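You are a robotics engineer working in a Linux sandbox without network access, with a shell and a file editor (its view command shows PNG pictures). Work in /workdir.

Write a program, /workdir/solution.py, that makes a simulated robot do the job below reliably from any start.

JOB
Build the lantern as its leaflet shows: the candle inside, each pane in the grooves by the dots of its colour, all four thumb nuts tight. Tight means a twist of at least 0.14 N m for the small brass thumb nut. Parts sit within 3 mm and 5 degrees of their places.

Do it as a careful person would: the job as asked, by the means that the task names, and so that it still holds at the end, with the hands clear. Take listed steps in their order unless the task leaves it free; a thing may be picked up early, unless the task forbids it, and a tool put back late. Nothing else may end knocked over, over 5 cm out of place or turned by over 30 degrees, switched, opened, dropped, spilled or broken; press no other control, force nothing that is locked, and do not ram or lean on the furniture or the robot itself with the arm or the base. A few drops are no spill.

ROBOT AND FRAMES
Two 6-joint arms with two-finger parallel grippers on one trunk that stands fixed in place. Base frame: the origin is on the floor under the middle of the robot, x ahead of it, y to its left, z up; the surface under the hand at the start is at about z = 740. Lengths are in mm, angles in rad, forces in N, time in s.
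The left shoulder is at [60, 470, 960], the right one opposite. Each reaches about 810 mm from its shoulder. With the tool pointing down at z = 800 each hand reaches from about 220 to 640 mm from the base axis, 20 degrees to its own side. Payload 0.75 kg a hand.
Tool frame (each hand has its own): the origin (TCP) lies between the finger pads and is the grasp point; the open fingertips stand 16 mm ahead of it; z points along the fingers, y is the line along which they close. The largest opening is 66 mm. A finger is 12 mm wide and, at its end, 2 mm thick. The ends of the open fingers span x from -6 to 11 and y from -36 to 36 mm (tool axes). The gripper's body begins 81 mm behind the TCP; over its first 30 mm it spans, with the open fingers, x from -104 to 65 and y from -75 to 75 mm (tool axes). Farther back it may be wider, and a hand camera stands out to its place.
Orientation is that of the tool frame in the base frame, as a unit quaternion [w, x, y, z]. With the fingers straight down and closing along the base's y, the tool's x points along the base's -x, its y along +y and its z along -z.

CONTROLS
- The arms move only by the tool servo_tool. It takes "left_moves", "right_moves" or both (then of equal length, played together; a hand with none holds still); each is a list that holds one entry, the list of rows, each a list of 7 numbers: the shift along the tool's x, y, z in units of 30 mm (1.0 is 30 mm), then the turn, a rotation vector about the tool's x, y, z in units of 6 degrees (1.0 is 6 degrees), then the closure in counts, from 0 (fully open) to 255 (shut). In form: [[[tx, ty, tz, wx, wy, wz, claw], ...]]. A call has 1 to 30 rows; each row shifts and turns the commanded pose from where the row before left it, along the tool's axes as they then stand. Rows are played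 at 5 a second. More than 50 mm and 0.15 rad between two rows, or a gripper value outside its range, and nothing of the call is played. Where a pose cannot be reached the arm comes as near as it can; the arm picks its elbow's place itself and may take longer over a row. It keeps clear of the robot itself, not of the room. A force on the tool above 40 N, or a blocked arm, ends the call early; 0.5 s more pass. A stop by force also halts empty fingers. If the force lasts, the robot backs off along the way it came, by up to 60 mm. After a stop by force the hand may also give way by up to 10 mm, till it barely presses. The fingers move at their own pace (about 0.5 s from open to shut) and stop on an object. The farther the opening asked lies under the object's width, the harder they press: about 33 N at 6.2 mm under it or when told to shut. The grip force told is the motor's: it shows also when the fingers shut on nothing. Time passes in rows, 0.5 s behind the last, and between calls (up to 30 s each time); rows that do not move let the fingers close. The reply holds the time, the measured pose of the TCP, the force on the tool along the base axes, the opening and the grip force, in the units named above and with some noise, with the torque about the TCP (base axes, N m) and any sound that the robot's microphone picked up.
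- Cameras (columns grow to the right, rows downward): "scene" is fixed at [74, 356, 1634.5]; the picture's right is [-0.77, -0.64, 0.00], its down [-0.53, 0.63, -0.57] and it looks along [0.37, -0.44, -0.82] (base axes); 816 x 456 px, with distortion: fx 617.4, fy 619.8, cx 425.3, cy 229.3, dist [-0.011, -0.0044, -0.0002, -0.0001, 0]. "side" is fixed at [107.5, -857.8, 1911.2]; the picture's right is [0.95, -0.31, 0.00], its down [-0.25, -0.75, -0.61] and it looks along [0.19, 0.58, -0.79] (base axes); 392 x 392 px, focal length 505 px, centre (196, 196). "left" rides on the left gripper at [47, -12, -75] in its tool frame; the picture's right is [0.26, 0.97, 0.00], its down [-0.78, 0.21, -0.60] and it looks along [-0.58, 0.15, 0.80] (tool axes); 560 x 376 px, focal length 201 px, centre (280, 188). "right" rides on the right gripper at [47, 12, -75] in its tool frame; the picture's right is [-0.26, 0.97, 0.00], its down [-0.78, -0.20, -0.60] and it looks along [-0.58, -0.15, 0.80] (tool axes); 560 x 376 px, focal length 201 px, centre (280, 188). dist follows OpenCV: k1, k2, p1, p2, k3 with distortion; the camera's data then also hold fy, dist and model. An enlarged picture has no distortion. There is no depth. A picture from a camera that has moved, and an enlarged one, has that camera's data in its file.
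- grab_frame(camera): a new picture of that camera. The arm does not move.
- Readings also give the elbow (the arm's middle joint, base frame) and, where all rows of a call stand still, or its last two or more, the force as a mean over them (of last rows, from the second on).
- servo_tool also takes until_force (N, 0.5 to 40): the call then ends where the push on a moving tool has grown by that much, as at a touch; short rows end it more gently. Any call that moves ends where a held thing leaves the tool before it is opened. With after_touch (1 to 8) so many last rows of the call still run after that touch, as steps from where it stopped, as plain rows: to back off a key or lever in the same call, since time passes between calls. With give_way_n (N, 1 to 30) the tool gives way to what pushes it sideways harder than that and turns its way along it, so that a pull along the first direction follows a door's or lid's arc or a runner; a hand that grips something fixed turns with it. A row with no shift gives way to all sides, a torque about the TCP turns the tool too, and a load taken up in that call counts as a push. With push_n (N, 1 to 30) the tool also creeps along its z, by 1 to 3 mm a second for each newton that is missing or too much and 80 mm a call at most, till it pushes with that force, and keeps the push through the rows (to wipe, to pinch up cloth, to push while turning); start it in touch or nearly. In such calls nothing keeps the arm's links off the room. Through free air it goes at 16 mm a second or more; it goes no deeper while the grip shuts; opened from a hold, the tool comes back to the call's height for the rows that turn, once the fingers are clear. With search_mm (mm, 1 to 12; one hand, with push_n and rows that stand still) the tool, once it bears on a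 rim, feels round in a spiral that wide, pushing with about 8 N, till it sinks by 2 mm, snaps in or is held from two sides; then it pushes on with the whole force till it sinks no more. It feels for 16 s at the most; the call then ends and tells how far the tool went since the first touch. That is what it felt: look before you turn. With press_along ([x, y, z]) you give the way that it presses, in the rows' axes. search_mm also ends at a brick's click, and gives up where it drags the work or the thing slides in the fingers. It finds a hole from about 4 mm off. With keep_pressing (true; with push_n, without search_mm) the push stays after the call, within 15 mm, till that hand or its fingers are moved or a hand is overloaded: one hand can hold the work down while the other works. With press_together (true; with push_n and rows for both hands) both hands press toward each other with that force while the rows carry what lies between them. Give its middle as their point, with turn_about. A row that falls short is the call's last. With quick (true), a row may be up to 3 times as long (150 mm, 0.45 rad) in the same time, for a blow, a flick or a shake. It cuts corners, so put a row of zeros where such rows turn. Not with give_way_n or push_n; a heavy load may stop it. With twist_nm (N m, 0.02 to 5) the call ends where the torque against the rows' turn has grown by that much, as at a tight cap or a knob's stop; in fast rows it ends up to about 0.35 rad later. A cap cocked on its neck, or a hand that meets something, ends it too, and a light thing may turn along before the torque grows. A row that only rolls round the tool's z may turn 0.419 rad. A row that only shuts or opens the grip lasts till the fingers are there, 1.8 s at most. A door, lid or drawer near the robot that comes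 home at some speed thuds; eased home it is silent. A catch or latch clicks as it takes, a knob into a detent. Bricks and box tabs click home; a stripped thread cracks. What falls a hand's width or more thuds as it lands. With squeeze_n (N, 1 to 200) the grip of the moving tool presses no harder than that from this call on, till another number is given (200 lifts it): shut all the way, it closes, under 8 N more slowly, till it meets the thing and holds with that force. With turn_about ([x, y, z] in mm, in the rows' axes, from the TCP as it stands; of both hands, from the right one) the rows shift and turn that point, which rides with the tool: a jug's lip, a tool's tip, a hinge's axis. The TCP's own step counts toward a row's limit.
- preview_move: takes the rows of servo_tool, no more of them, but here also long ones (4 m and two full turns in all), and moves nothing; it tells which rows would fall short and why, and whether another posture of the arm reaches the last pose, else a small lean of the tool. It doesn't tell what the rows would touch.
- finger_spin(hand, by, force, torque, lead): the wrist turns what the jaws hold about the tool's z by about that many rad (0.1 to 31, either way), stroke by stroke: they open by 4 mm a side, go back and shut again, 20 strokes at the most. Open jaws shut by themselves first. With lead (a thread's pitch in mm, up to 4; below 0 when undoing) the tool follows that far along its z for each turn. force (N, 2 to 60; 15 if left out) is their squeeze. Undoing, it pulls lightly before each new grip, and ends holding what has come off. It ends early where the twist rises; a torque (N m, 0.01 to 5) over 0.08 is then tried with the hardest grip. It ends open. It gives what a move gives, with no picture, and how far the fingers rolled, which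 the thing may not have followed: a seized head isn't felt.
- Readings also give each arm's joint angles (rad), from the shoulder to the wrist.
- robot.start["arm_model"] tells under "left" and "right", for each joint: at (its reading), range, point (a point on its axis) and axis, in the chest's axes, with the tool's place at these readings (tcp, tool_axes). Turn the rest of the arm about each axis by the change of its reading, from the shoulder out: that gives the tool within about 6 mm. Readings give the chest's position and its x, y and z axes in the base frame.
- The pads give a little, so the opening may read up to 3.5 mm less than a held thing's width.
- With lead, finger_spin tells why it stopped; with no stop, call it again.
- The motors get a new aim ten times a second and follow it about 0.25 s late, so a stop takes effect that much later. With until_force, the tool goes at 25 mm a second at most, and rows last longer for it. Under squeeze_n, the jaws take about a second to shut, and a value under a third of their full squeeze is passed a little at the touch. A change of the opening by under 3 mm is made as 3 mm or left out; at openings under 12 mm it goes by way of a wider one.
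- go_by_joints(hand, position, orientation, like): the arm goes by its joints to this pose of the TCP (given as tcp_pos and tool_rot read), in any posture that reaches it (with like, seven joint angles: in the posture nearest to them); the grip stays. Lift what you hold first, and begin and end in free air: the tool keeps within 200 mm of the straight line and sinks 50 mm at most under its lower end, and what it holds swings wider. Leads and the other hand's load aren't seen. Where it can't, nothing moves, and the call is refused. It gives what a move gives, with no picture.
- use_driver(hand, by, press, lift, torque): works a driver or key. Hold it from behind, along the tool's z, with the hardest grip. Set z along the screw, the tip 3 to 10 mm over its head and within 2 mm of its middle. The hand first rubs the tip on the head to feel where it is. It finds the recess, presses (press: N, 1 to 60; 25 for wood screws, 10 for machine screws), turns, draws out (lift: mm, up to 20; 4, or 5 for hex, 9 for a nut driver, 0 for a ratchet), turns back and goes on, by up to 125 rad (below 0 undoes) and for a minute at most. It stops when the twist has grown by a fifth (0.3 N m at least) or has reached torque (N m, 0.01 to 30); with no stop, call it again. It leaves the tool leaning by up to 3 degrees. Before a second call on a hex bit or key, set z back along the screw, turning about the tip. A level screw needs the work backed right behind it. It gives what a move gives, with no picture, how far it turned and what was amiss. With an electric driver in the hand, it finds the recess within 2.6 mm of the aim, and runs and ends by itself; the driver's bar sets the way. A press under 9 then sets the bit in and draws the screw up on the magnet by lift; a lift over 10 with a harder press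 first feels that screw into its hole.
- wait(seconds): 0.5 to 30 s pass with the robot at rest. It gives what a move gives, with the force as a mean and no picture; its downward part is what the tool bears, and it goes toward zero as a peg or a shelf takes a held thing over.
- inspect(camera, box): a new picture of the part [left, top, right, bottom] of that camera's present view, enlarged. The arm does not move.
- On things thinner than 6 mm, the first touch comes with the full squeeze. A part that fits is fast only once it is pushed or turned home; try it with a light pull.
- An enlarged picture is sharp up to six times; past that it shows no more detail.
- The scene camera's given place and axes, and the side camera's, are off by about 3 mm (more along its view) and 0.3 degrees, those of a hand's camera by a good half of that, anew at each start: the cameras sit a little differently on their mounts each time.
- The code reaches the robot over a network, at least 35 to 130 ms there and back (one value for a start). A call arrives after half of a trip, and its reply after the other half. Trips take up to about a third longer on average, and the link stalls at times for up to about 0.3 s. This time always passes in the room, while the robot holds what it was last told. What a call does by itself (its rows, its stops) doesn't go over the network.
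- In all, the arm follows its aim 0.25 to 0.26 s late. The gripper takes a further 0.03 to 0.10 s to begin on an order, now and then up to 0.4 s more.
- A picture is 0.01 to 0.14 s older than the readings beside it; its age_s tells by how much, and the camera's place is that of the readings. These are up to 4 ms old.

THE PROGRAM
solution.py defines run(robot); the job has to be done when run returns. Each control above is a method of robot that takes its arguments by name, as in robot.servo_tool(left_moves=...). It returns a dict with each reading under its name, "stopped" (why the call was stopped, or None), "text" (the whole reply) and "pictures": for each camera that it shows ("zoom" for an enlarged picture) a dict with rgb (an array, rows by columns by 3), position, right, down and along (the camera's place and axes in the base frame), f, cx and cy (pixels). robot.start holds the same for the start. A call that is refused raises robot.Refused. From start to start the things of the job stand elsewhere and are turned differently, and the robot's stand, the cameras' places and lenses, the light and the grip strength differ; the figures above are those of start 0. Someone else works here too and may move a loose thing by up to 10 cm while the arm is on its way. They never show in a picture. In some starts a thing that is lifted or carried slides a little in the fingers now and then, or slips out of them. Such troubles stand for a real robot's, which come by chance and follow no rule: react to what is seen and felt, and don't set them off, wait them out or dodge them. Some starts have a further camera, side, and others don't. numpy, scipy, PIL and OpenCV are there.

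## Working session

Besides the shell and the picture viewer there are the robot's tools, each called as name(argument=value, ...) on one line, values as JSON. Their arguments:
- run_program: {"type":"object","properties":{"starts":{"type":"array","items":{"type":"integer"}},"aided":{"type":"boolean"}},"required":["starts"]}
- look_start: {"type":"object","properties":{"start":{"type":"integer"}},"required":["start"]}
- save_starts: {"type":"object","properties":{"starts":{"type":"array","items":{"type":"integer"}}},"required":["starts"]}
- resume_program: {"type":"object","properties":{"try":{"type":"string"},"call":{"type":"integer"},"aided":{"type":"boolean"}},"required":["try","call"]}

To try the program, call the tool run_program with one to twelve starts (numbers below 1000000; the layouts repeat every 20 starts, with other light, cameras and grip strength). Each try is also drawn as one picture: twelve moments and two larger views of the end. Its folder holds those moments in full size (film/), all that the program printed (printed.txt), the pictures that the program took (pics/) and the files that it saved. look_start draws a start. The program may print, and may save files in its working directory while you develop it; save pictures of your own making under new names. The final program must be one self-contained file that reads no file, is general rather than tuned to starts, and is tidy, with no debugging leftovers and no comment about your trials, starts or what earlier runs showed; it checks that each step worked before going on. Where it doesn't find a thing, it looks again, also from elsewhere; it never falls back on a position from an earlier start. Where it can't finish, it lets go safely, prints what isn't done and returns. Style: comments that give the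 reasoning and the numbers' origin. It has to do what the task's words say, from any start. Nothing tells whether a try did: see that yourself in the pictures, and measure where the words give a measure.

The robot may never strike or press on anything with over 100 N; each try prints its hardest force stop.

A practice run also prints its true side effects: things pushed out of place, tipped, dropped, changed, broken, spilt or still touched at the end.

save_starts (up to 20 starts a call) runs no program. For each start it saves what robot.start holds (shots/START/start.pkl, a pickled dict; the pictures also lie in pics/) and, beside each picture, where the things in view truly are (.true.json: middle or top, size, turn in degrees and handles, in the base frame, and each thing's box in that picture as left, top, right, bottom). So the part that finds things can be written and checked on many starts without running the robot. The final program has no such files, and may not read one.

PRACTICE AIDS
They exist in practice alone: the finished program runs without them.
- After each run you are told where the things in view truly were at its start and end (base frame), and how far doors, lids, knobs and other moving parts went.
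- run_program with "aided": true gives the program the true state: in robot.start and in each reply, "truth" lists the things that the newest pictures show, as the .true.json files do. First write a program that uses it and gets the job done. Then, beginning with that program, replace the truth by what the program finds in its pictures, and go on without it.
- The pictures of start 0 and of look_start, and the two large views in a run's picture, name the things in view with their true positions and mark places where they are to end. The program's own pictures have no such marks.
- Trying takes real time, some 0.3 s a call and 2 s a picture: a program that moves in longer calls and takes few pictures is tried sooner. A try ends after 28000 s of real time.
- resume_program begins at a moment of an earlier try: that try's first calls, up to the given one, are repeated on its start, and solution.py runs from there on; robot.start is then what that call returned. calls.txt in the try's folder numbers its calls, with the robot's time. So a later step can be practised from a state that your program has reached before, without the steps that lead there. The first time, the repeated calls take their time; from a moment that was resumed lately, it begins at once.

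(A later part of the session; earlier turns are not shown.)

```bash
cd /workdir && cat src/p5_bench.py src/p8_job.py
```

```text
# ----------------------------------------------------------------------------
# The bench: where things are, and how the hands get round them
# ----------------------------------------------------------------------------

UNDER_ROOF = block(66, 66, TABLE - ROOF_TOP, 0)     # no room for a hand, which has to rise from wherever it is


class Thing:
    """A part with its pose as last seen; while a hand has it, held is its pose in the tool's frame."""

    def __init__(self, kind, pose):
        self.kind, self.pose = kind, pose
        self.held = None
        self.fitted = False         # it is in the lantern
        self.done = False           # and needs no more work

    @property
    def place(self):
        return self.pose[:3, 3]


def distances(points, obstacles):
    """From each point to the nearest obstacle."""
    return np.min([solid.distance(apply(inverse(pose), points)) for solid, pose in obstacles], axis=0)


def clearance(parts, obstacles):
    """The narrowest gap between two lists of (solid, pose), counted up to 40 mm."""
    middles = np.array([apply(pose, solid.middle) for solid, pose in parts]).reshape(-1, 3)
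    radii, gap = np.array([solid.radius for solid, _ in parts]), 40.0
    for obstacle in obstacles:
        for k in np.flatnonzero(distances(middles, [obstacle]) - radii < gap):
            gap = min(gap, gap_between(*parts[k], *obstacle))
    return gap


def gripper_at(tool, opening):
    return [(solid, tool) for solid in PALM] + fingers_at(tool, opening)


def solids_at(kind, pose):
    return [(solid, pose) for solid in kind.solids]


def lowest(parts):
    return min(apply(pose, solid.points)[:, 2].min() for solid, pose in parts)


class Bench:
    def __init__(self, robot):
        self.robot = robot
        self.left, self.right = self.arms = Arm(robot, "left"), Arm(robot, "right")
        self.things = []
        self.holders = []
        self.lost = []              # where parts were when they went missing

    def other(self, arm):
        return self.left if arm is self.right else self.right

    def all_of(self, kind):
        return [thing for thing in self.things if thing.kind == kind]

    @property
    def base(self):
        return self.all_of(BASE)[0]

    @property
    def roof(self):
        return self.all_of(ROOF)[0]

    def obstacles(self, but=()):
        solids = list(self.holders)
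        for thing in self.things:
            if thing not in but and thing.held is None:
                solids += solids_at(thing.kind, thing.pose)
                solids += [(UNDER_ROOF, thing.pose)] * (thing.kind is ROOF and thing.fitted)
        return solids

    def hand_at(self, arm, tool):
        """The gripper and its load."""
        load = solids_at(arm.thing.kind, tool @ arm.thing.held) if arm.thing else []
        return gripper_at(tool, arm.width) + load

    # --- getting about ---

    def rest_pose(self, arm, bend=1):
        """Out of the way in front of the shoulder; with the wrist bent up, the fingers point ahead."""
        if bend > 0:
            return frame((290, arm.sign * 420, 1020), tool_axes(-arm.sign * 0.3))
        return frame((470, arm.sign * 290, 1030), tool_axes(-arm.sign * 0.4, 1.36))

    def park(self, arm):
        """Take a hand out of the way; the other one goes first if it stands between."""
        bend = np.sign(arm.q[4])
        if norm((arm.pose - self.rest_pose(arm, bend))[:3, 3]) < 30:
            return
        if self.route(arm, self.rest_pose(arm, bend), bend) is None:
            other = self.other(arm)
            self.travel(other, self.rest_pose(other, np.sign(other.q[4])), np.sign(other.q[4]))
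        self.travel(arm, self.rest_pose(arm, bend), bend)

    def use(self, arm):
        """Make room for a hand."""
        self.park(self.other(arm))

    def route(self, arm, goal, bend):
        """Up, across and down, as low as is clear by 15 mm, else where it is clearest; None if there is no way.

        Nothing on the table overhangs, so only the other hand can be in the way of the upright legs.
        """
        other = self.other(arm)
        other_hand, ways = self.hand_at(other, other.pose), []
        obstacles = self.obstacles() + other_hand
        for top in np.arange(min(arm.pose[2, 3], goal[2, 3]), 1160, 20):
            up, down = (arm.column(pose, UP * max(top - pose[2, 3], 0), bend) for pose in (arm.pose, goal))
            if not (up and down):
                continue
            gap = min(clearance(self.hand_at(arm, arm.pose_at(q)), other_hand) for q in up + down)
            for q in up[-1:] + arm.swing(up[-1], down[-1], 100):
                if gap > 7:
                    hand = self.hand_at(arm, arm.pose_at(q))
                    gap = min(gap, lowest(hand) - TABLE - 5, clearance(hand, obstacles))
            if gap > 7:
                ways.append((gap, up[1:] + arm.swing(up[-1], down[-1]) + down[-2::-1] + down[:1]))
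            if gap > 15:
                break
        return max(ways, key=lambda way: way[0], default=(0, None))[1]

    def travel(self, arm, goal, bend=1):
        if np.sign(arm.q[4]) != bend:
            self.park(arm)
            arm.go_by_joints(arm.angles_for(self.rest_pose(arm, bend), bend))
        path = self.route(arm, goal, bend)
        if path is None and (detour := self.route(arm, self.rest_pose(arm, bend), bend)):
            arm.follow(detour)
            path = self.route(arm, goal, bend)
        if path is None:
            raise Trouble(f"the {arm.side} hand has no free way to {goal[:3, 3].round()}")
        arm.follow(path)

    def lookout(self, arm, target, height=1110, heading=0.0, back=40, alone=True):
        """Take the camera to the given height, as nearly over the target as the arm gets; tells whether it could.

        The fingers leave a band from -7 to 31 degrees off the tool's axis free; the target goes in its middle.
        """
        if alone:
            self.use(arm)
        other, ahead = self.other(arm), about_z(heading)[:, 0]
        obstacles = self.obstacles() + self.hand_at(other, other.pose)
        eye = np.array([*(target - back * ahead)[:2], height])
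        for _ in range(20):
            axes = tool_axes(heading, np.arctan2((target - eye) @ ahead, height - target[2]) - 0.21)
            pose = frame(eye - axes @ arm.mount[:3, 3], axes)
            if arm.angles_for(pose, 1, 590) is not None and clearance(self.hand_at(arm, pose), obstacles) > 25:
                self.travel(arm, pose)
                return True
            eye -= 20 * unit((eye - arm.shoulder) * FLAT)
        return False

    # --- finding things ---

    def measure(self, arm, kind, guess, new=False):
        """Enlarge the picture round a standing part: the part as it shows there, or None.

        The colour cues find it roughly, unless the camera looks from as low as the part itself,
        or the part has been stood on the table without its holder. A new nut may lie any way up.
        """
        view = arm.look(np.vstack([apply(guess, kind.shape) + shift for shift in circle(14, 0, 4)]), 1.05)
        rough, set_aside = guess, kind.holder and guess[2, 3] < TABLE + 3
        if view.camera[2, 3] > apply(guess, kind.shape)[:, 2].max() + 30 and not set_aside:
            yaws = yaw_of(guess) + np.arange(-2, 3) * 0.05 if kind.period > 2 else None
            score, rough = spot(kind, view, guess[:3, 3], 14, yaws)[0]
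            if score < kind.score:
                return None
        if kind.dots is not None:
            pose, count = fit_dots(view, rough, kind.dots)
            return Thing(kind, upright(*pose[:2, 3], guess[2, 3], yaw_of(pose))) if count >= 15 else None
        others = [(solid, pose) for solid, pose in self.obstacles()
                  if solid not in kind.solids or norm(pose[:2, 3] - rough[:2, 3]) > 25]
        if kind.holder and not set_aside:
            others.append((kind.holder, rough))
        if new and kind == NUT:
            kind, pose, share = identify_nut(view, rough, others)
        else:
            # A post's cues tell little of its turn, and its place only within about 10 mm.
            turns, spread = ((0, 0.52, -0.52), (6, 6, 0.3, 0, 0, 0.18)) if kind is POST else \
                ((0,), (3, 3, 0.3, 0, 0, 0.05 * bool(kind.period)))
            pose, share = max((fit_outline(view, rough @ upright(0, 0, 0, yaw), kind, spread, others=others)
                               for yaw in turns), key=lambda fit: fit[1])
        if share > kind.share and kind is not LARGE_NUT:
            return Thing(kind, upright(*pose[:2, 3], guess[2, 3], yaw_of(pose)))
        return None

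    def lose(self, thing, place):
        self.things.remove(thing)
        self.lost.append(place * FLAT + UP * (TABLE + 20))

    def look_again(self, arm, thing):
        """Measure a standing part anew; tells how far it was from where it was thought to be."""
        before, seen = thing.pose, self.measure(arm, thing.kind, thing.pose)
        if not seen:
            self.lose(thing, thing.place)
            raise Trouble(f"the {thing.kind.name} isn't at {thing.place[:2].round()} any more")
        turned = wrapped(yaw_of(seen.pose) - yaw_of(before), thing.kind.period or 1e-9)
        thing.pose = upright(*seen.place, yaw_of(before) + turned)
        return norm(thing.place - before[:3, 3])

    def confirm(self, arm, thing):
        """Look at a new find from closer by; tells whether it is there. Patterns on the floor shift with the viewpoint."""
        for heading in (0.0, -arm.sign * 0.7):
            self.lookout(arm, thing.place + UP * 30, max(1035, thing.place[2] + 200), heading, back=50)
            seen = self.measure(arm, thing.kind, thing.pose, new=True)
            if seen and norm(seen.place - thing.place) < 9:
                thing.kind, thing.pose = seen.kind, seen.pose
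                self.holders += [(thing.kind.holder, thing.pose)] * bool(thing.kind.holder)
                return True
        return False

    def search(self, arm, target, kinds, half=150, ground=TABLE):
        """From where the hand is, add the parts of these kinds that are missing and stand round the target."""
        view = arm.look(target + corners((-half, -half * 1.3, 0), (half, half * 1.3, 0)), 0.8)
        known = len(self.things)
        for kind in kinds:
            if len(self.all_of(kind)) == kind.count:
                continue
            middle = np.r_[target[:2], kind.level + ground - TABLE]
            if kind is LEAFLET:
                score, pose = spot(kind, view, middle, half, np.arange(-0.5, 0.5, 0.03))[0]
                self.things += [Thing(kind, pose)] * (score > kind.score)
                continue
            for score, guess in spot(kind, view, middle, half, count=kind.count + 1):
                if (score > kind.score and len(self.all_of(kind)) < kind.count and self.is_new(kind, guess)
                        and view.sees(apply(guess, [kind.shape.mean(axis=0)]), self.obstacles())[0]):
                    thing = self.measure(arm, kind, guess, new=True)
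                    if thing and self.is_new(kind, thing.pose):
                        self.things.append(thing)
        for thing in sorted(self.things[known:], key=lambda thing: thing.place[1]):
            if thing.kind is not LEAFLET and not self.confirm(arm, thing):
                self.things.remove(thing)

    def is_new(self, kind, pose):
        return all(norm((thing.place - pose[:3, 3])[:2]) > max(kind.width, 15) for thing in self.all_of(kind))

    def missing(self):
        return [kind for kind in KINDS if len(self.all_of(kind)) < kind.count]

    def survey(self, middle):
        """Look over the table till every part is known: first round where one went missing,
        then in rows to either side of the middle, and all that a second time from other sides."""
        for heading, shift, back in ((0, 0, 60), (0.5, 110, 140)):
            looks = [(arm, place, back) for place in self.lost
                     for arm in sorted(self.arms, key=lambda arm: norm(place - arm.shoulder))]
            for arm, sideways in ((self.right, (-140, -360)), (self.left, (80, 300))):
                # The hand stays this side of the middle, as the leaflet stands behind it.
                looks += [(arm, middle * FLAT + (x, y + arm.sign * shift, TABLE + 30), max(back, x + 20))
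                          for k, y in enumerate(sideways) for x in (-110, 20, 150)[::1 - 2 * k]]
            for arm, target, distance in looks:
                if self.missing() and self.lookout(arm, target, heading=-arm.sign * heading, back=distance):
                    self.search(arm, target, KINDS)
            # A nut that has slipped from the fingers may also lie on the base or the roof.
            for plate in self.all_of(BASE) + self.all_of(ROOF):
                if NUT in self.missing() and self.lookout(self.right, plate.place, heading=heading, back=back):
                    self.search(self.right, plate.place, [NUT], 64, plate.place[2])
        if self.missing() == [LEAFLET]:     # it is only an obstacle: take all behind the parts for it
            edge = max(apply(pose, solid.points)[:, 0].max() for solid, pose in self.obstacles())
            self.things.append(Thing(LEAFLET, upright(edge + 10, middle[1], TABLE)))
        if self.missing():
            raise Trouble("not found: " + ", ".join(kind.name for kind in self.missing()))
        self.lost = []

# ----------------------------------------------------------------------------
# The job
# ----------------------------------------------------------------------------

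LEAFLET_ORDER = [CANDLE, POST, PANES["green"], PANES["blue"], PANES["yellow"], PANES["red"], ROOF, NUT]
SPARES = (35, 20, 10, 0)    # room to leave round the lantern, which walks by up to 20 mm under the work


def square_places(point):
    return [(upright(*point, k * np.pi / 2), 0) for k in range(4)]


class Job(Hands):
    first_stand = None      # where the base stood at the start
    within_reach = False

    # --- getting ready ---

    def find_base(self):
        """Look along the table with either hand till a closer look confirms the base's dots: (arm, pose)."""
        for x, out in ((330, 120), (260, 250), (380, 330)):
            for arm in (self.right, self.left):
                arm.swing_to(arm.angles_for(frame((x, arm.sign * out, 1030), tool_axes(0, 0.25)), 1))
                middle = np.array([x + 110, arm.sign * (out - 110), BASE_TOP])
                view = arm.look(middle + corners((-130, -260, 0), (130, 260, 0)), 1.0)
                guess = spot(BASE, view, middle, 240)[0][1]
                pose = sight_base(arm.look(apply(guess, RODS * 1.4), 1.4), guess, 20)
                if pose is not None:
                    return arm, pose
                arm.swing_to(arm.angles_for(self.rest_pose(arm), 1))
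        raise Trouble("the lantern's base wasn't found")

    def calibrate(self):
        """Find the base, and each arm's errors from views of it."""
        for arm in self.arms:
            arm.errors = np.zeros(18)
            arm.go_by_joints(arm.angles_for(self.rest_pose(arm), 1))
        first, pose = self.find_base()
        sightings = [(first, first.q, inverse(first.pose @ first.mount) @ pose)]
        base, misfit = upright(*pose[:2, 3], BASE_TOP, yaw_of(pose)), 0
        for arm in (first, self.other(first)):
            seen, poses = 0, calibration_poses(arm, base, 7)
            for q in poses:
                arm.swing_to(q)
                view = arm.look(apply(base, RODS * 1.4), 1.15 if seen > 1 else 1.6)
                pose = sight_base(view, base) if seen > 1 else None
                pose = sight_base(view, base, 50) if pose is None else pose
                if pose is not None:
                    seen += 1
                    sightings.append((arm, view.q, inverse(view.camera) @ pose))
                    base, misfit = calibrate(self.arms, sightings, base)
                elif len(poses) < 11:
                    poses.append(q)
            arm.swing_to(arm.angles_for(self.rest_pose(arm), 1))
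            if seen < 5 or misfit > 3:
                raise Trouble(f"the {arm.side} hand's views of the base are too few or don't agree")
        self.things, self.first_stand = [Thing(BASE, base)], base
        return misfit

    def clear_way(self, things, stand, swept):
        """Carry off those of the small parts that the base would run into, or shut in on its new stand."""
        def carries_on(due):
            for thing in due:
                yield thing, self.plan_ferry(thing, stand, swept, spares=SPARES)
            # Else by way of a spot where the left hand, or the right one from straight above, gets at it.
            for taker, thing in itertools.product(self.takers[::-2], due):
                if not self.can_take(taker, thing.kind, thing.pose, self.obstacles([thing])):
                    yield thing, self.plan_ferry(thing, takers=[taker])

        for _ in range(12):
            due = [thing for thing in things if clearance(solids_at(thing.kind, thing.pose), swept) < 12
                   or self.handiness(thing, stand) == 3]
            if not due:
                break
            # Those with the fewest ways to be carried get the first choice of a spot.
            due.sort(key=lambda thing: len(self.carries(thing)))
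            self.ferry(*next((option for option in carries_on(due) if option[1]), (due[0], None)))
        else:
            raise Trouble("the base's way can't be cleared")
        for thing in things:
            if self.handiness(thing, stand, 18) == 3 and (plan := self.plan_ferry(thing, stand, swept, spares=SPARES[:2])):
                self.ferry(thing, plan)

    def draw_base_near(self):
        """Slide the base to where the right hand reaches all of it, after clearing its way."""
        for _ in range(6):
            stuck = [thing for thing in self.small_things() if not self.carries(thing)]
            stand, pulls = self.base.pose, []
            if self.farthest_rod(stand) > WORK_REACH or any(self.handiness(t, stand) == 3 for t in stuck):
                pulls = self.plan_tow(stuck)
            if pulls:
                stand = pulls[-1][1][-1]
            elif self.farthest_rod(stand) > WORK_REACH:
                break
            swept = [(BASE.solids[0], pose) for _, poses in pulls for pose in poses[:1:-3]]
            self.clear_way([thing for thing in self.small_things() if thing not in stuck], stand, swept)
            if not pulls:
                self.within_reach = True
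                return
            self.tow(*pulls[0])
        raise Trouble("the base couldn't be drawn within reach")

    # --- the leaflet's steps; each goes on from a part that is in the hand already ---

    def take_small(self, kind):
        """Get a nut or the candle into the right hand, fingers straight down."""
        if not self.right.thing:
            # Those that the lantern may yet shut in go first, then the handiest.
            thing = min((t for t in self.small_things() if t.kind == kind), key=lambda t: (
                self.handiness(t) == 3, self.handiness(t, self.base.pose, 25) < 3, self.handiness(t)))
            while thing.kind.fallen:
                self.turn_over(thing)
            while failing := self.handiness(thing):
                self.ferry(thing, self.plan_ferry(thing, takers=self.takers[:failing]))
            self.take(self.right, thing, holds(kind, [0]))
        return self.right.thing

    def free_rod(self, kind):
        """The farthest rod that has no part of this kind yet."""
        free = [rod for rod in RODS if all(norm((thing.place - apply(self.base.pose, rod))[:2]) > 20
                                           for thing in self.all_of(kind) if thing.fitted)]
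        return max(free, key=lambda rod: norm(apply(self.base.pose, rod) - self.right.shoulder))

    def set_candle(self, kind):
        self.take_small(kind)
        # The gripper passes between the rods only square to them.
        self.set_in(self.right, square_places(-UP * POCKET), POCKET, self.look_at_base,
                    across=0.9, lean_deg=1.5, yaw_deg=3)

    def set_post(self, kind):
        arm = self.right
        if not arm.thing:
            post = min((p for p in self.all_of(kind) if not p.fitted), key=lambda p: norm(p.place - arm.shoulder))
            self.take(arm, post, holds(kind, (0, 0.12, 0.25)))
        self.set_in(arm, square_places(self.free_rod(kind) - UP * POCKET), ROD_TOP - 1 - BASE_TOP + POCKET,
                    self.look_at_base, across=0.9, lean_deg=0.8, yaw_deg=1.5)

    def set_pane(self, kind):
        arm, pane = self.right, self.all_of(kind)[0]
        if pane.held is None:
            # By the edge nearest the robot, with the fingers almost level and the wrist bent up.
            by_side = holds(kind, (1.2, 1.36, 1.05, 0.92, 0.84), PANE_SIDE)
            if can_grip(self.left, kind, pane.pose, by_side, self.obstacles([pane]), -1):
                self.take(self.left, pane, by_side, -1)
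            else:
                self.take(arm, pane, holds(kind, (0, 0.3, 0.5, 0.65), (-15, kind.hold[0])))
        # Tilted by over 15 degrees, the right hand would look past the base and meet a post, so it grips anew.
        if arm.thing and pane.held[2, 2] > -np.cos(np.radians(15)):
            self.hand_over(pane, arm)
        if not arm.thing:
            self.hand_over(pane, self.left)
        # With the camera outside the lantern, the held pane hides few of the base's dots.
        side = upright(0, 0, 0, SIDE_COLOURS.index(kind.name.split()[0]) * np.pi / 2)
        outside = np.sign((inverse(pane.held) @ arm.mount)[1, 3])
        places = [(side @ upright(47, 0, 0, -outside * yaw), cost) for yaw, cost in ((np.pi / 2, 0), (-np.pi / 2, 3))]
        self.set_in(arm, places, POST_TOP - BASE_TOP, self.look_at_base, across=0.7, lean_deg=0.8, yaw_deg=0.8)

    def set_roof(self, kind):
        arm = self.right
        if not arm.thing:
            self.visit_base(arm)
            self.take(arm, self.roof, holds(kind, [0]))
        # The held roof hides the lantern, so the calibrated arm goes by the last view of it.
        self.set_in(arm, square_places(UP * (ROOF_TOP - BASE_TOP)), ROD_TOP - 1 - POST_TOP,
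                    lambda arm: self.base.pose, across=0.7, lean_deg=0.7, yaw_deg=0.6)

    def start_nut(self):
        arm, rod = self.right, self.free_rod(NUT)
        nut = self.take_small(NUT)
        # The camera is over the roof then, beside the knob.
        places = [(upright(*rod[:2], ROOF_TOP - BASE_TOP, bearing(rod) + yaw), 0) for yaw in (1.2, -1.2)]
        place, _ = self.enter(arm, places, ROD_TOP - ROOF_TOP, self.look_at_roof, NUT_START,
                              across=0.6, lean_deg=1.0, yaw_deg=9)
        arm.relax()
        nut.pose, nut.held, nut.fitted, arm.thing = raised(self.base.pose @ place, NUT_START), None, True, None
        return nut

    def return_to_nut(self, nut):
        arm = self.right
        arm.set_fingers(NUT.width + 12)
        self.travel(arm, frame((*nut.place[:2], ROOF_TOP + 55), tool_axes(bearing(nut.place - arm.shoulder))))
        if not self.look_at_nut(arm, nut):
            self.lose(nut, nut.place)
            raise Trouble("a nut has left its rod")

    def set_nut(self, kind):
        arm = self.right
        if not arm.thing:
            self.visit_base(arm)
        nut = next((nut for nut in self.all_of(kind) if nut.fitted and not nut.done), None)
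        if nut:
            self.return_to_nut(nut)
        else:
            nut = self.start_nut()
        self.run_down(arm, nut)
        torque, tightness = self.tighten(arm, nut)
        print(f"A nut was twisted with {torque:.2f} N m, and has settled to an estimated {tightness:.2f} N m.")
        if tightness < TIGHT:
            raise Trouble("a nut isn't tight")
        nut.done = True
        self.let_go(arm, kind)

    # --- the whole ---

    def unfinished(self):
        return [kind for kind in LEAFLET_ORDER if sum(thing.done for thing in self.all_of(kind)) < kind.count]

    def advance(self):
        """Do the next thing that is to be done."""
        if not self.things:
            self.calibrate()
        elif self.missing():
            self.survey(self.first_stand[:3, 3])
            self.table = self.table or self.find_table()
        elif strays := [thing for thing in self.small_things() if thing.place[2] > TABLE + 3 and thing.held is None]:
            self.ferry(strays[0], self.plan_ferry(strays[0]))      # off the base or the roof
        elif not self.within_reach:
            self.draw_base_near()
        else:
            kind = self.unfinished()[0]
            {CANDLE: self.set_candle, POST: self.set_post, ROOF: self.set_roof, NUT: self.set_nut}.get(
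                kind, self.set_pane)(kind)

    def free_hands(self):
        """Find out what the hands still hold, and lift them clear of the work."""
        reply = self.robot.wait(seconds=0.5)
        for arm in self.arms:
            arm.read(reply)
            thing = arm.thing
            if thing and arm.width < 0.3 * thing.kind.width:
                arm.thing = None
                if self.other(arm).thing is not thing:
                    self.lose(thing, arm.pose[:3, 3])
            if not arm.thing and not arm.opening:
                arm.set_fingers(arm.width + 2 * FINGER_ROOM)
        if clearance(*(self.hand_at(arm, arm.pose) for arm in self.arms)) < 15:
            self.rise(self.right, 60)           # in a hand-over the right hand is on top
        for arm in (self.right, self.left):
            if lowest(self.hand_at(arm, arm.pose)) < ROD_TOP + 20 or not arm.aim_known:
                self.rise(arm, 40)

    def recover(self, setbacks):
        """Get back to a known state. A held part is gripped anew; a post or the roof only when it has failed twice."""
        self.free_hands()
        if not self.things or not self.table:
            return
        for arm in self.arms:
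            kind = arm.thing and arm.thing.kind
            if kind in (NUT, CANDLE) or kind in (POST, ROOF) and setbacks % 2 == 0:
                self.set_aside(arm)
        pane = self.right.thing
        if pane and pane.kind in PANES.values() and setbacks % 2:
            self.hand_over(pane, self.right)
        if not self.missing() and not (self.right.thing and self.right.thing.kind is ROOF):
            try:
                self.visit_base(self.right)
            except Trouble:
                self.search_base(self.right)
        # A base that has been moved may be out of reach again, and a part that has may be in the way.
        self.within_reach &= any(post.fitted for post in self.all_of(POST)) or bool(self.right.thing)

    def build(self):
        """Advance till all is done, or seven tries in a row have brought no further part into the lantern."""
        setbacks, shaken, done = 0, False, 0
        while self.unfinished() and setbacks < 7:
            try:
                if shaken:
                    self.recover(setbacks)
                shaken = False
                self.advance()
            except Exception as trouble:    # a refused call or a fit that breaks down is met like any other trouble
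                print("Trouble:", trouble)
                setbacks, shaken = setbacks + 1, True
            if sum(thing.done for thing in self.things) > done:
                setbacks, done = 0, done + 1

    def withdraw(self):
        """End with both hands empty and clear."""
        self.free_hands()
        for arm in self.arms:
            if arm.thing and not self.set_aside(arm):
                raise Trouble(f"there is no free spot for the {arm.thing.kind.name}")
        for arm in self.arms:
            self.park(arm)


def run(robot):
    job = Job(robot)
    job.build()
    try:
        job.withdraw()
    except (Trouble, robot.Refused) as trouble:
        print("Trouble:", trouble)
    left_over = ", ".join(kind.name for kind in job.unfinished())
    print(f"Not done: {left_over}." if left_over else "The lantern is built.")
```

```bash
cd /workdir && cat src/p7_hands.py
```

```text
# ----------------------------------------------------------------------------
# Handling: taking, carrying, handing over and setting in
# ----------------------------------------------------------------------------

# The pads fix a part sideways; along them it may shift and swing.
PLAY_IN_HAND = np.array([2.5, 0.4, 2.5, 0.012, 0.05, 0.012])
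# Every part has a lead-in of 1.3 mm or more, so these aims leave no gap between them.
SIDE_AIMS = 1.2 * np.array([(0, 0, 0), (0, 1, 0), (0, -1, 0), (1, 0, 0), (-1, 0, 0), (0, 0, 0)])
WRIST_TURN = 2.85       # to either side, just inside the last joint's range
WRIST_FRICTION = 0.025  # N m, as read while that joint turns freely
SEATED = 0.06           # N m: a running nut takes about 0.02, and the weakest grip slips at 0.1


def centred(held, kind):
    """A pose in the tool's frame, with the part in the middle between the pads and square to them."""
    grip = apply(held, UP * kind.hold[0])
    face = held[:3, np.argmax(abs(held[1, :2]))]
    square = turn(np.cross(face * np.sign(face[1]), (0, 1, 0)) * (kind is not ROOF))    # its knob is round
    return frame(grip * (1, 0, 1), square) @ frame(-grip) @ held


def is_gripped(arm, kind):
    """The pads give by up to 3.5 mm, and by about 1 mm on a pane."""
    return max(kind.width - 4, 0.8) < arm.width < kind.width + 2


def check_grip(arm):
    if not is_gripped(arm, arm.thing.kind):
        raise Trouble(f"the {arm.thing.kind.name} has slipped out of the {arm.side} hand")


class Hands(Planner):
    # --- looking ---

    def note_base(self, pose):
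        """The base has been seen at this pose; what is fitted to it goes along."""
        before, self.base.pose = self.base.pose, upright(*pose[:2, 3], BASE_TOP, yaw_of(pose))
        for thing in self.things:
            if thing.fitted:
                thing.pose = self.base.pose @ inverse(before) @ thing.pose

    def look_at_base(self, arm):
        """Measure the base anew. Returns its pose just as this camera sees it, the arm's errors included."""
        view = arm.look(apply(self.base.pose, RODS * 1.4), 1.15)
        pose, count = fit_dots_near(view, self.base.pose, BASE_DOTS)
        if count < 18:
            raise Trouble("the base's dots don't show")
        self.note_base(pose)
        return pose

    def look_at_roof(self, arm):
        """The same by the dots of the fitted roof, which hides the base from above."""
        view = arm.look(apply(self.roof.pose, RODS * 1.1), 1.15)
        pose, count = fit_dots_near(view, self.roof.pose, ROOF_DOTS)
        if count < 10:
            raise Trouble("the roof's dots don't show")
        base = pose @ inverse(self.roof.pose) @ self.base.pose
        self.note_base(base)
        return base

    def visit_base(self, arm):
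        """Measure the base from over a corner, where two rows of its dots show even with the panes in."""
        heading = 0.45 + wrapped(yaw_of(self.base.pose) + np.pi / 4 - 0.45, np.pi / 2)
        self.lookout(arm, self.base.place + UP * 40, 1050, heading, back=150)
        if not self.roof.fitted:
            self.look_at_base(arm)
            return
        # The roof has a millimetre of play on the rods, so the two are measured apart.
        roof = self.look_at_roof(arm) @ inverse(self.base.pose) @ self.roof.pose
        self.look_at_base(arm)
        self.roof.pose = upright(*roof[:2, 3], ROOF_TOP, yaw_of(roof))
        if abs(roof[2, 3] - ROOF_TOP) > 2.5:
            raise Trouble("the roof doesn't lie on the posts")

    def search_base(self, arm):
        """Look from above for a base that isn't where it was; a fitted roof stands in for it."""
        top = self.roof if self.roof.fitted else self.base
        self.lookout(arm, top.place)
        guess = spot(top.kind, arm.look(), top.place, 150)[0][1]
        view = arm.look(apply(guess, RODS * 1.4), 1.4)
        if top is self.base:
            guess = settle_on_rows(view, spot(BASE, view, guess[:3, 3], 20)[0][1])
        yaw = yaw_of(top.pose) + wrapped(yaw_of(guess) - yaw_of(top.pose), top.kind.period)
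        pose, count = fit_dots_near(view, upright(*guess[:2, 3], top.place[2], yaw), top.kind.dots)
        if count < 0.2 * len(top.kind.dots):
            raise Trouble("the base isn't to be seen")
        self.note_base(pose @ inverse(top.pose) @ self.base.pose)

    def look_at_load(self, arm):
        """Measure how the part sits in the fingers."""
        thing, kind = arm.thing, arm.thing.kind
        check_grip(arm)
        # A tilted hand's camera may look down the axis of a round part, and then can't tell how deep it sits.
        # A fallen nut is only put down again, which needs no measure.
        if not kind.period and thing.held[2, 2] > -0.99 or kind.fallen:
            return
        view = arm.look(apply(arm.pose @ thing.held, kind.shape), 1.85 if kind is NUT else 1.25)
        guess = view.tool @ centred(thing.held, kind)
        if kind.dots is not None:
            pose, count = fit_dots(view, guess, kind.dots)
            if count >= 10:
                thing.held = inverse(view.tool) @ pose
                return
        # The outline of a squat, round part says too little of its lean.
        play = PLAY_IN_HAND * ([1, 1, 1, 1, 1, 1] if kind.period else [1, 1, 1, 0.02, 0.02, 0])
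        best, best_share, pads = None, 0.42, backed(view.tool, -kind.hold[1])
        # Of a pane held by its side the camera sees too little to measure by; but a poor fit shows that it has swung.
        if kind in PANES.values() and arm is self.left:
            if fit_outline(view, guess, kind, play, pads)[1] < 0.72:
                self.look_at_face(arm)
            return
        # While the outline fits badly, the search is widened along the pads; a nut would have dropped out by then.
        # A wider search must fit clearly better.
        for slack in (1,) if kind is NUT else (1, 2.5, 5):
            if best_share < 0.8:
                pose, share = fit_outline(view, guess, kind, play * (slack, 1, slack, 1, slack, 1), pads)
                if share > best_share + 0.05:
                    best, best_share = pose, share
        if best is None:
            raise Trouble(f"the {kind.name} doesn't show in the {arm.side} hand")
        thing.held = inverse(view.tool) @ best

    def look_at_face(self, arm):
        """Measure a held pane from the side, with the other hand's camera. If that shows nothing, nothing changes.

        Held by a corner, a pane swings by up to a radian under its own weight when the pads slide.
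        """
        check_grip(arm)
        pane, kind, viewer = arm.thing, arm.thing.kind, self.other(arm)
        middle = apply(arm.pose @ pane.held, UP * PANE_HEIGHT / 2)
        outward = bearing(middle - viewer.shoulder)
        heading = outward + 0.8 * wrapped(bearing(arm.pose[:3, 1]) - outward, np.pi)
        if not self.lookout(viewer, middle, middle[2] + 140, heading, back=220, alone=False):
            return
        view = viewer.look(middle + circle(100, 0, 4) @ arm.pose[:3, [0, 2, 1]].T, 1.05)
        others = gripper_at(arm.pose, arm.width) + self.obstacles()
        guesses = (nudged(arm.pose, (0, 0, 0, 0, swing, 0)) @ pane.held for swing in np.arange(-3, 4) * 0.3)
        pose, share = max((fit_outline(view, guess, kind, (12, 1.5, 12, 0.012, 0.15, 0.012), arm.pose, others)
                           for guess in guesses), key=lambda fit: fit[1])
        if share > 0.65:
            pane.held = centred(inverse(arm.pose) @ pose, kind)

    def look_at_offer(self, taker, pane, grip):
        """Measure, edge on, where the other hand holds a pane sideways; the two arms agree within about 2 mm."""
        giver = self.other(taker)
        guess = giver.pose @ pane.held
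        view = taker.look(apply(guess, pane.kind.shape), 1.3)
        pane.pose, share = fit_outline(view, guess, pane.kind, (0.7, 2, 0.7, 0.008, 0.005, 0.015),
                                       guess @ grip, gripper_at(giver.pose, giver.width))
        if share < 0.4:
            raise Trouble(f"the {taker.side} hand doesn't see the {pane.kind.name} held out to it")

    def shows_in_place(self, arm, thing):
        """Whether a part just set in stands there. The outline tells for a dark post, else the colour of the top."""
        kind = thing.kind
        view = arm.look(apply(thing.pose, kind.shape), 1.2)
        if kind is POST:
            return fit_outline(view, thing.pose, kind, (0.7, 0.7, 2.5, 0, 0, 0), others=self.obstacles([thing]))[1] > 0.4
        colour, points = kind.cues[0][0], apply(thing.pose, kind.cues[0][1])
        columns, rows = view.project(points[view.sees(points)]).round().astype(int).T
        return cv2.dilate(colour_map(view.rgb, colour), np.ones((9, 9)))[rows, columns].mean() > 0.5

    # --- taking and putting down ---

    def close_on(self, arm, thing, tool):
        """From a pose behind the grip, go in and shut the fingers."""
        kind = thing.kind
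        # The hand lines up first, so that no fingertip comes down on the part.
        in_line = tool @ frame(apply(inverse(tool), arm.pose[:3, 3]) * (1, 0, 1))
        arm.trim(in_line, UP * 16, across=2, height=5, lean_deg=2.5, yaw_deg=4, tries=5)
        arm.move(backed(tool, 2), 70)
        if apply(inverse(tool), arm.pose[:3, 3])[2] < -10:
            self.let_go(arm, kind)
            raise Trouble(f"the {arm.side} hand was held up on its way to the {kind.name}")
        arm.trim(tool, UP * kind.hold[1], across=1.2, height=1.0, lean_deg=1.0, yaw_deg=1.2 if kind.holder else 9)
        arm.set_fingers(0)
        if not is_gripped(arm, kind):
            width = arm.width
            self.let_go(arm, kind)
            raise Trouble(f"the fingers shut to {width:.0f} mm on the {kind.name}")
        if not kind.period:     # a round part takes its turn from the tool
            thing.pose = upright(*thing.place, bearing(tool[:3, 1]) - np.pi / 2)
        thing.held = centred(inverse(arm.pose) @ thing.pose, kind)
        arm.thing = thing

    def let_go(self, arm, kind, back=None):
        arm.thing = None
        arm.set_fingers(max(kind.width, arm.width) + 2 * FINGER_ROOM)
        self.rise(arm, back or hover_distance(kind), arm.pose[:3, 2])

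    def rise(self, arm, distance, against=-UP):
        """Draw straight back; inwards or less far where the arm is too short for that."""
        paths = (arm.column(arm.pose, -share * distance * against, np.sign(arm.q[4]), 18) for share in (1, 0.8, 0.6))
        path = next(filter(None, paths), None)
        arm.follow(path and path + path[-1:])
        if not arm.aim_known:
            arm.go_by_joints(arm.q)

    def take(self, arm, thing, ways, bend=1):
        """Pick up a standing part with one of the given holds."""
        kind = thing.kind
        self.use(arm)
        arm.set_fingers(kind.width + 2 * FINGER_ROOM)
        for _ in range(3):
            tool = next(grips(arm, kind, thing.pose, ways, self.obstacles([thing]), bend), None)
            if tool is None:
                raise Trouble(f"the {arm.side} hand has no clear grip on the {kind.name}")
            on_part = inverse(thing.pose) @ tool
            self.travel(arm, backed(tool, hover_distance(kind)), bend)
            if self.look_again(arm, thing) < 3:
                break
        self.close_on(arm, thing, thing.pose @ on_part)
        self.rise(arm, 40)
        self.look_at_load(arm)

    def height_over(self, arm, seated):
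        return (arm.pose @ arm.thing.held)[2, 3] - seated[2, 3]

    def stand_on(self, arm, seated):
        """Lower the held part in small steps till the arm stays behind: something bears it then.

        A step is 6 mrad at the shoulder, which makes the push 7 to 20 N. While the motors show less, a
        joint may merely stick, and two more steps are tried. Weak fingers slide down the part instead,
        so the hand goes 6 mm past the seat at most. Tells how high the part stands.
        """
        step = 0.006 * norm((arm.pose[:3, 3] - arm.shoulder)[:2])
        sent = height = self.height_over(arm, seated)
        while height > -6 and height - sent < (1.3 if arm.reply[arm.side + "_ft_force"][2] > 7 else 3.3) * step:
            sent -= step
            arm.move(raised(seated, sent) @ inverse(arm.thing.held), learn=False)
            height = self.height_over(arm, seated)
        arm.relax()
        return height

    def put_down(self, arm, spots):
        """Stand the held part on the first of the spots that the hand gets to; tells whether there was one."""
        thing, bend, obstacles = arm.thing, np.sign(arm.q[4]), self.obstacles()
        tools = (tool for spot in spots for tool in grips(arm, thing.kind, spot, [inverse(thing.held)], obstacles, bend))
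        tool = next(tools, None)
        if tool is None:
            return False
        level = (tool @ thing.held)[2, 3]
        self.travel(arm, raised(tool, 20), bend)
        self.look_at_load(arm)
        pose = tool @ thing.held
        pose = upright(*pose[:2, 3], level, yaw_of(pose))
        arm.move(raised(pose, 2) @ inverse(thing.held), 40)
        self.stand_on(arm, pose)
        thing.pose, thing.held = pose, None
        self.let_go(arm, thing.kind)
        self.look_again(arm, thing)
        return True

    def set_aside(self, arm):
        """Put the held part on the table: back where it stood there, or on a free spot."""
        thing = arm.thing
        spots = self.free_spots(thing.kind, self.obstacles())
        self.use(arm)
        from_table = not thing.kind.holder and thing.place[2] < thing.kind.level + 3
        return self.put_down(arm, [thing.pose] * from_table + spots)

    def ferry(self, thing, plan):
        if plan is None:
            raise Trouble(f"the {thing.kind.name} can't be carried to a free spot")
        arm, way, spot = plan
        self.take(arm, thing, [way])
        # The part sits a little otherwise in the fingers than planned, so the spot gives a little too.
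        if not self.put_down(arm, [spot, *(frame(shift) @ spot for radius in (4, 8) for shift in circle(radius, 0, 8))]):
            raise Trouble(f"the {thing.kind.name}'s new spot is out of reach")

    def turn_over(self, nut):
        """Give a fallen nut a quarter turn, after carrying it to where there is room for that."""
        before, plan = nut.kind, self.plan_turn(nut)
        if not plan:
            self.ferry(nut, self.plan_ferry(nut, takers=[(arm, STEEPEST) for arm in self.arms]))
        if not (plan := plan or self.plan_turn(nut)):
            raise Trouble("there is no room to turn a fallen nut over")
        arm, way, tool = plan
        self.take(arm, nut, [way])
        self.travel(arm, raised(tool, 20))
        arm.move(raised(tool, 4), 40)
        arm.trim(raised(tool, 1.5), UP * 16, across=3, height=1.2, lean_deg=2, yaw_deg=9)
        nut.pose, nut.held = upright(*apply(arm.pose @ nut.held, UP * before.hold[0])[:2], TABLE), None
        self.let_go(arm, NUT)
        if not self.confirm(arm, nut):
            self.lose(nut, nut.place)
        if nut.kind.fallen >= before.fallen:
            raise Trouble("a fallen nut doesn't lie as it was put down")

    def hand_over(self, pane, giver):
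        """Pass a pane between the left hand, at its side with the wrist bent up, and the right one at its top."""
        taker, kind = self.other(giver), pane.kind
        for _ in range(3):      # a pane that has swung on the way needs a new plan
            self.use(giver)
            planned, (tool, hover, grip) = pane.held, self.plan_hand_over(pane, giver)
            self.travel(giver, tool, -giver.sign)
            self.look_at_face(giver)
            change = inverse(planned) @ pane.held
            if norm(turn_vector(change)) < 0.07 and norm(change[:3, 3]) < 10:
                break
        taker.set_fingers(kind.width + 2 * FINGER_ROOM)
        self.travel(taker, giver.pose @ pane.held @ hover, -taker.sign)
        self.look_at_offer(taker, pane, grip)
        self.close_on(taker, pane, pane.pose @ grip)
        self.let_go(giver, kind, PARTING)
        self.look_at_load(taker)

    # --- the base ---

    def tow(self, rod, poses):
        """Slide the base along the given poses by a rod, unless it isn't at the first of them any more."""
        arm, tools = self.right, self.tow_grip(rod, poses)
        self.visit_base(arm)
        if not tools or norm(self.base.place - poses[0][:3, 3]) > 3:
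            return
        arm.set_fingers(BASE.width + 2 * FINGER_ROOM + 6)
        self.travel(arm, backed(tools[0], 45))
        arm.move(tools[0], 60)
        arm.trim(tools[0], across=2, height=3, lean_deg=2, yaw_deg=9)
        arm.set_fingers(0)
        if not is_gripped(arm, BASE):
            raise Trouble("the fingers missed the base's rod")
        arm.follow([arm.angles_for(tool, 1, FULL_STRETCH) for tool in tools[1:] + tools[-1:]], learn=False)
        arm.relax()
        self.note_base(frame((arm.pose - tools[-2])[:3, 3]) @ poses[-1])
        self.let_go(arm, BASE, 45)
        self.search_base(arm)

    # --- setting in ---

    def easiest(self, arm, places, entry):
        """Of poses in the base's frame that are all right for the held part, the one that suits the arm best.

        places has each with a cost of its own, in radians of the wrist's turn.
        """
        thing, options = arm.thing, []
        for place, cost in places:
            tool = self.base.pose @ place @ inverse(thing.held)
            path = [arm.angles_for(raised(tool, height), 1, FULL_STRETCH) for height in (entry + 10, entry / 2, 0)]
            if is_smooth(path) and abs(path[0][5]) < WRIST_TURN:
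                gap = clearance(gripper_at(tool, thing.kind.width + 2 * FINGER_ROOM), self.obstacles())
                options.append((cost + abs(path[0][5]) + 2 * abs(path[0][3]) + max(12 - gap, 0), place))
        if not options:
            raise Trouble(f"the {thing.kind.name}'s place is out of reach")
        return min(options, key=lambda option: option[0])[1]

    def shoulder_step(self, arm, distance):
        """The turn of the shoulder alone that lowers the hand by about a distance."""
        return np.eye(6)[1] * distance / norm((arm.pose[:3, 3] - arm.shoulder)[:2])

    def aim(self, arm, place, entry, locate, looks=4, **tolerances):
        """Hold the part just over its entry, such that the shoulder alone takes it in.

        Joints that aren't moved stay put by their friction, so that last bit
        of the way is exact. Returns the part's seated pose as the camera sees it.
        """
        thing = arm.thing
        for turn_number in range(looks):
            seated = locate(arm) @ place
            self.look_at_load(arm)
            tip = thing.held[:3, 3]
            q = arm.angles_for(raised(seated, entry) @ inverse(thing.held), 1, FULL_STRETCH + 1)
            if q is None:
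                raise Trouble(f"the {thing.kind.name}'s place is out of reach")
            goal, before = arm.pose_at(q - self.shoulder_step(arm, 6)), arm.q
            if norm(goal[:3, 3] - arm.pose[:3, 3]) > 8:
                arm.move(raised(goal, 2), 50)
            if arm.trim(goal, tip, **tolerances) and norm(arm.q - before) < 0.02 + 0.02 * turn_number:
                break
        return seated

    def enter(self, arm, places, entry, locate, floor=0.0, **tolerances):
        """Bring the held part over its place and start it in, no lower than the floor.

        entry is its height where it meets the lead-in; locate measures the base's pose.
        Returns the place that was chosen, and the part's seated pose.
        """
        # A pane first has to pass between the rods, with 3.5 mm to each, so it is lined up over them.
        thing = arm.thing
        top = ROD_TOP - 3 - BASE_TOP if thing.kind in PANES.values() else entry
        place = self.easiest(arm, places, top)
        self.use(arm)
        self.travel(arm, raised(self.base.pose @ place, top + 15) @ inverse(thing.held))
        if top > entry:
            self.aim(arm, place, top, locate, 1, across=1.2, height=2, lean_deg=1.5, yaw_deg=1.5)
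        for shift in SIDE_AIMS:
            seated = self.aim(arm, place @ frame(shift), entry, locate, **tolerances) @ frame(-shift)
            # The arm gives 2 N a mm, so a part that lands on the lead-in is pushed on with about 15 N; a nut with less.
            step = self.shoulder_step(arm, self.height_over(arm, seated) - entry + (6 if thing.kind is NUT else 9.5))
            arm.follow([arm.q + step * share for share in (0.1, 0.4, 0.7, 1, 1)], learn=False)
            inside, wrist = max(entry - 5, floor + 1.5), arm.aim[5]
            if thing.kind is NUT:       # turned under that push it slides down the rod's point and takes the thread
                arm.roll(min(0.8, 3 - wrist))
            if self.height_over(arm, seated) < inside:
                return place, seated
            self.rise(arm, 14)
            if thing.kind is NUT:
                arm.roll(wrist - arm.aim[5])
        raise Trouble(f"the {thing.kind.name} won't go in")

    def set_in(self, arm, places, entry, locate, **tolerances):
        """Lower the held part into the lantern till it stands, and let go."""
        thing = arm.thing
        place, seated = self.enter(arm, places, entry, locate, **tolerances)
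        home = seated @ inverse(thing.held)
        if entry > 30:
            arm.move(raised(home, 12), 55, learn=False)
            arm.trim(raised(home, 12), across=1.5, height=4, lean_deg=1.2, yaw_deg=1.5, tries=4)
        if self.height_over(arm, seated) > 3:
            arm.move(raised(home, 1), 30, learn=False)
        # The camera sees a held pane almost along its height, and so knows that only within 4 mm.
        height = self.stand_on(arm, seated)
        if height > (6.5 if thing.kind in PANES.values() else 2.2):
            raise Trouble(f"the {thing.kind.name} stands {height:.0f} mm too high")
        thing.pose, thing.held = self.base.pose @ place, None
        thing.fitted = thing.done = True
        self.let_go(arm, thing.kind)
        # The roof is measured on the next visit.
        if thing.kind is not ROOF and not self.shows_in_place(arm, thing):
            self.lose(thing, thing.place)
            raise Trouble(f"the {thing.kind.name} doesn't stand in its place")

    # --- the nuts ---

    def look_at_nut(self, arm, nut):
        """Measure a nut on its rod; tells whether it is there. The lantern walks a little with each stroke."""
        view = arm.look(apply(nut.pose, NUT.shape), 2.2)
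        # Its dark side hardly shows against the roof, so a poor fit is tried again, narrower and wider.
        pose, share = nut.pose, 0
        for spread in ((2, 2, 0.7), (0.8, 0.8, 0.5), (4, 4, 3)):
            if share < 0.55:
                pose, share = max((pose, share), fit_outline(view, nut.pose, NUT, (*spread, 0, 0, 0)),
                                  key=lambda fit: fit[1])
        if share > 0.47:
            self.note_base(frame((pose[:3, 3] - nut.place) * FLAT) @ self.base.pose)
            nut.pose[2, 3] = max(pose[2, 3], ROOF_TOP)
        return share > 0.47

    def grip_nut_anew(self, arm, nut):
        """Let go of a nut on its rod, turn the wrist back, and take it again in the middle of the pads."""
        arm.set_fingers(NUT.width + 12)
        arm.roll(-WRIST_TURN - arm.aim[5])
        if not self.look_at_nut(arm, nut):
            raise Trouble("the nut doesn't show on its rod")
        # The fingertips stay 3 mm over the roof, so that they don't rub and the knurled rim ends up between the pads.
        goal = frame((*nut.place[:2], ROOF_TOP + 19), tool_axes(bearing(arm.pose[:3, 1]) - np.pi / 2))
        if nut.place[2] > ROOF_TOP + NUT_START + 3:
            nut.fitted = False
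            self.close_on(arm, nut, raised(goal, nut.place[2] - ROOF_TOP))
            raise Trouble("the nut hasn't taken its thread")
        if norm(goal[:3, 3] - arm.pose[:3, 3]) > 8:
            arm.move(raised(goal, 2), 50)
        if norm(goal[:3, 3] - arm.pose[:3, 3]) > 2:
            arm.trim(goal, across=0.8, height=1.0, lean_deg=1.5, yaw_deg=9)
        arm.relax(sinking=True)
        arm.set_fingers(0)
        if not is_gripped(arm, NUT):
            raise Trouble("the fingers missed the nut on its rod")

    def twist(self, arm):
        """Turn on for 20 s, so slowly that the pads only just slip on a seated nut; tells the mean torque."""
        readings = []
        for _ in range(8):
            arm.roll(0.075, row=0.0076)
            readings.append(arm.wrist_torque())
        return np.mean(readings[1:]) - WRIST_FRICTION

    def run_down(self, arm, nut):
        """Screw a nut down to the roof in strokes of the wrist.

        The stop is set well under the torque at which the pads slip, as they would roll off the nut.
        """
        stiff = False
        for _ in range(18):
            self.grip_nut_anew(arm, nut)
            if stiff and nut.place[2] < ROOF_TOP + 1.5:
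                if self.twist(arm) > SEATED:
                    return
                self.grip_nut_anew(arm, nut)
            before = arm.q[5]
            stiff = arm.roll(WRIST_TURN - arm.aim[5], twist_nm=0.05)
            if not is_gripped(arm, NUT):
                raise Trouble("the fingers have rolled off the nut")
            nut.pose[2, 3] = max(nut.place[2] - PITCH * (arm.q[5] - before) / (2 * np.pi), ROOF_TOP)
        raise Trouble("a nut doesn't come to its seat")

    def twist_with_roof_down(self, arm, nut):
        """Help weak fingers: while their tips press the roof down with about 12 N, the nut turns 10 to 25 degrees on."""
        self.grip_nut_anew(arm, nut)
        arm.follow([arm.q + self.shoulder_step(arm, depth) for depth in (4, 9, 14, 14)], learn=False)
        self.twist(arm)
        arm.relax()

    def tighten(self, arm, nut):
        """Twist a seated nut with fresh grips till it is tight with a quarter to spare.

        The pads slip at 0.1 to 0.24 N m, by the grip's strength. While they do, the nut goes on settling,
        by about 7 % of that torque in 20 s. Tells the torque that was read, and the tightness that this makes.
        """
        torques = []
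        for count in range(1, 15):
            if count == 3:
                self.twist_with_roof_down(arm, nut)
            self.grip_nut_anew(arm, nut)
            torques.append(self.twist(arm))
            torque = np.mean(torques)
            tightness = torque * (1 + 0.07 * count)
            if count > 1 and (tightness > 1.25 * TIGHT or torque < SEATED):
                break
        return torque, tightness
```

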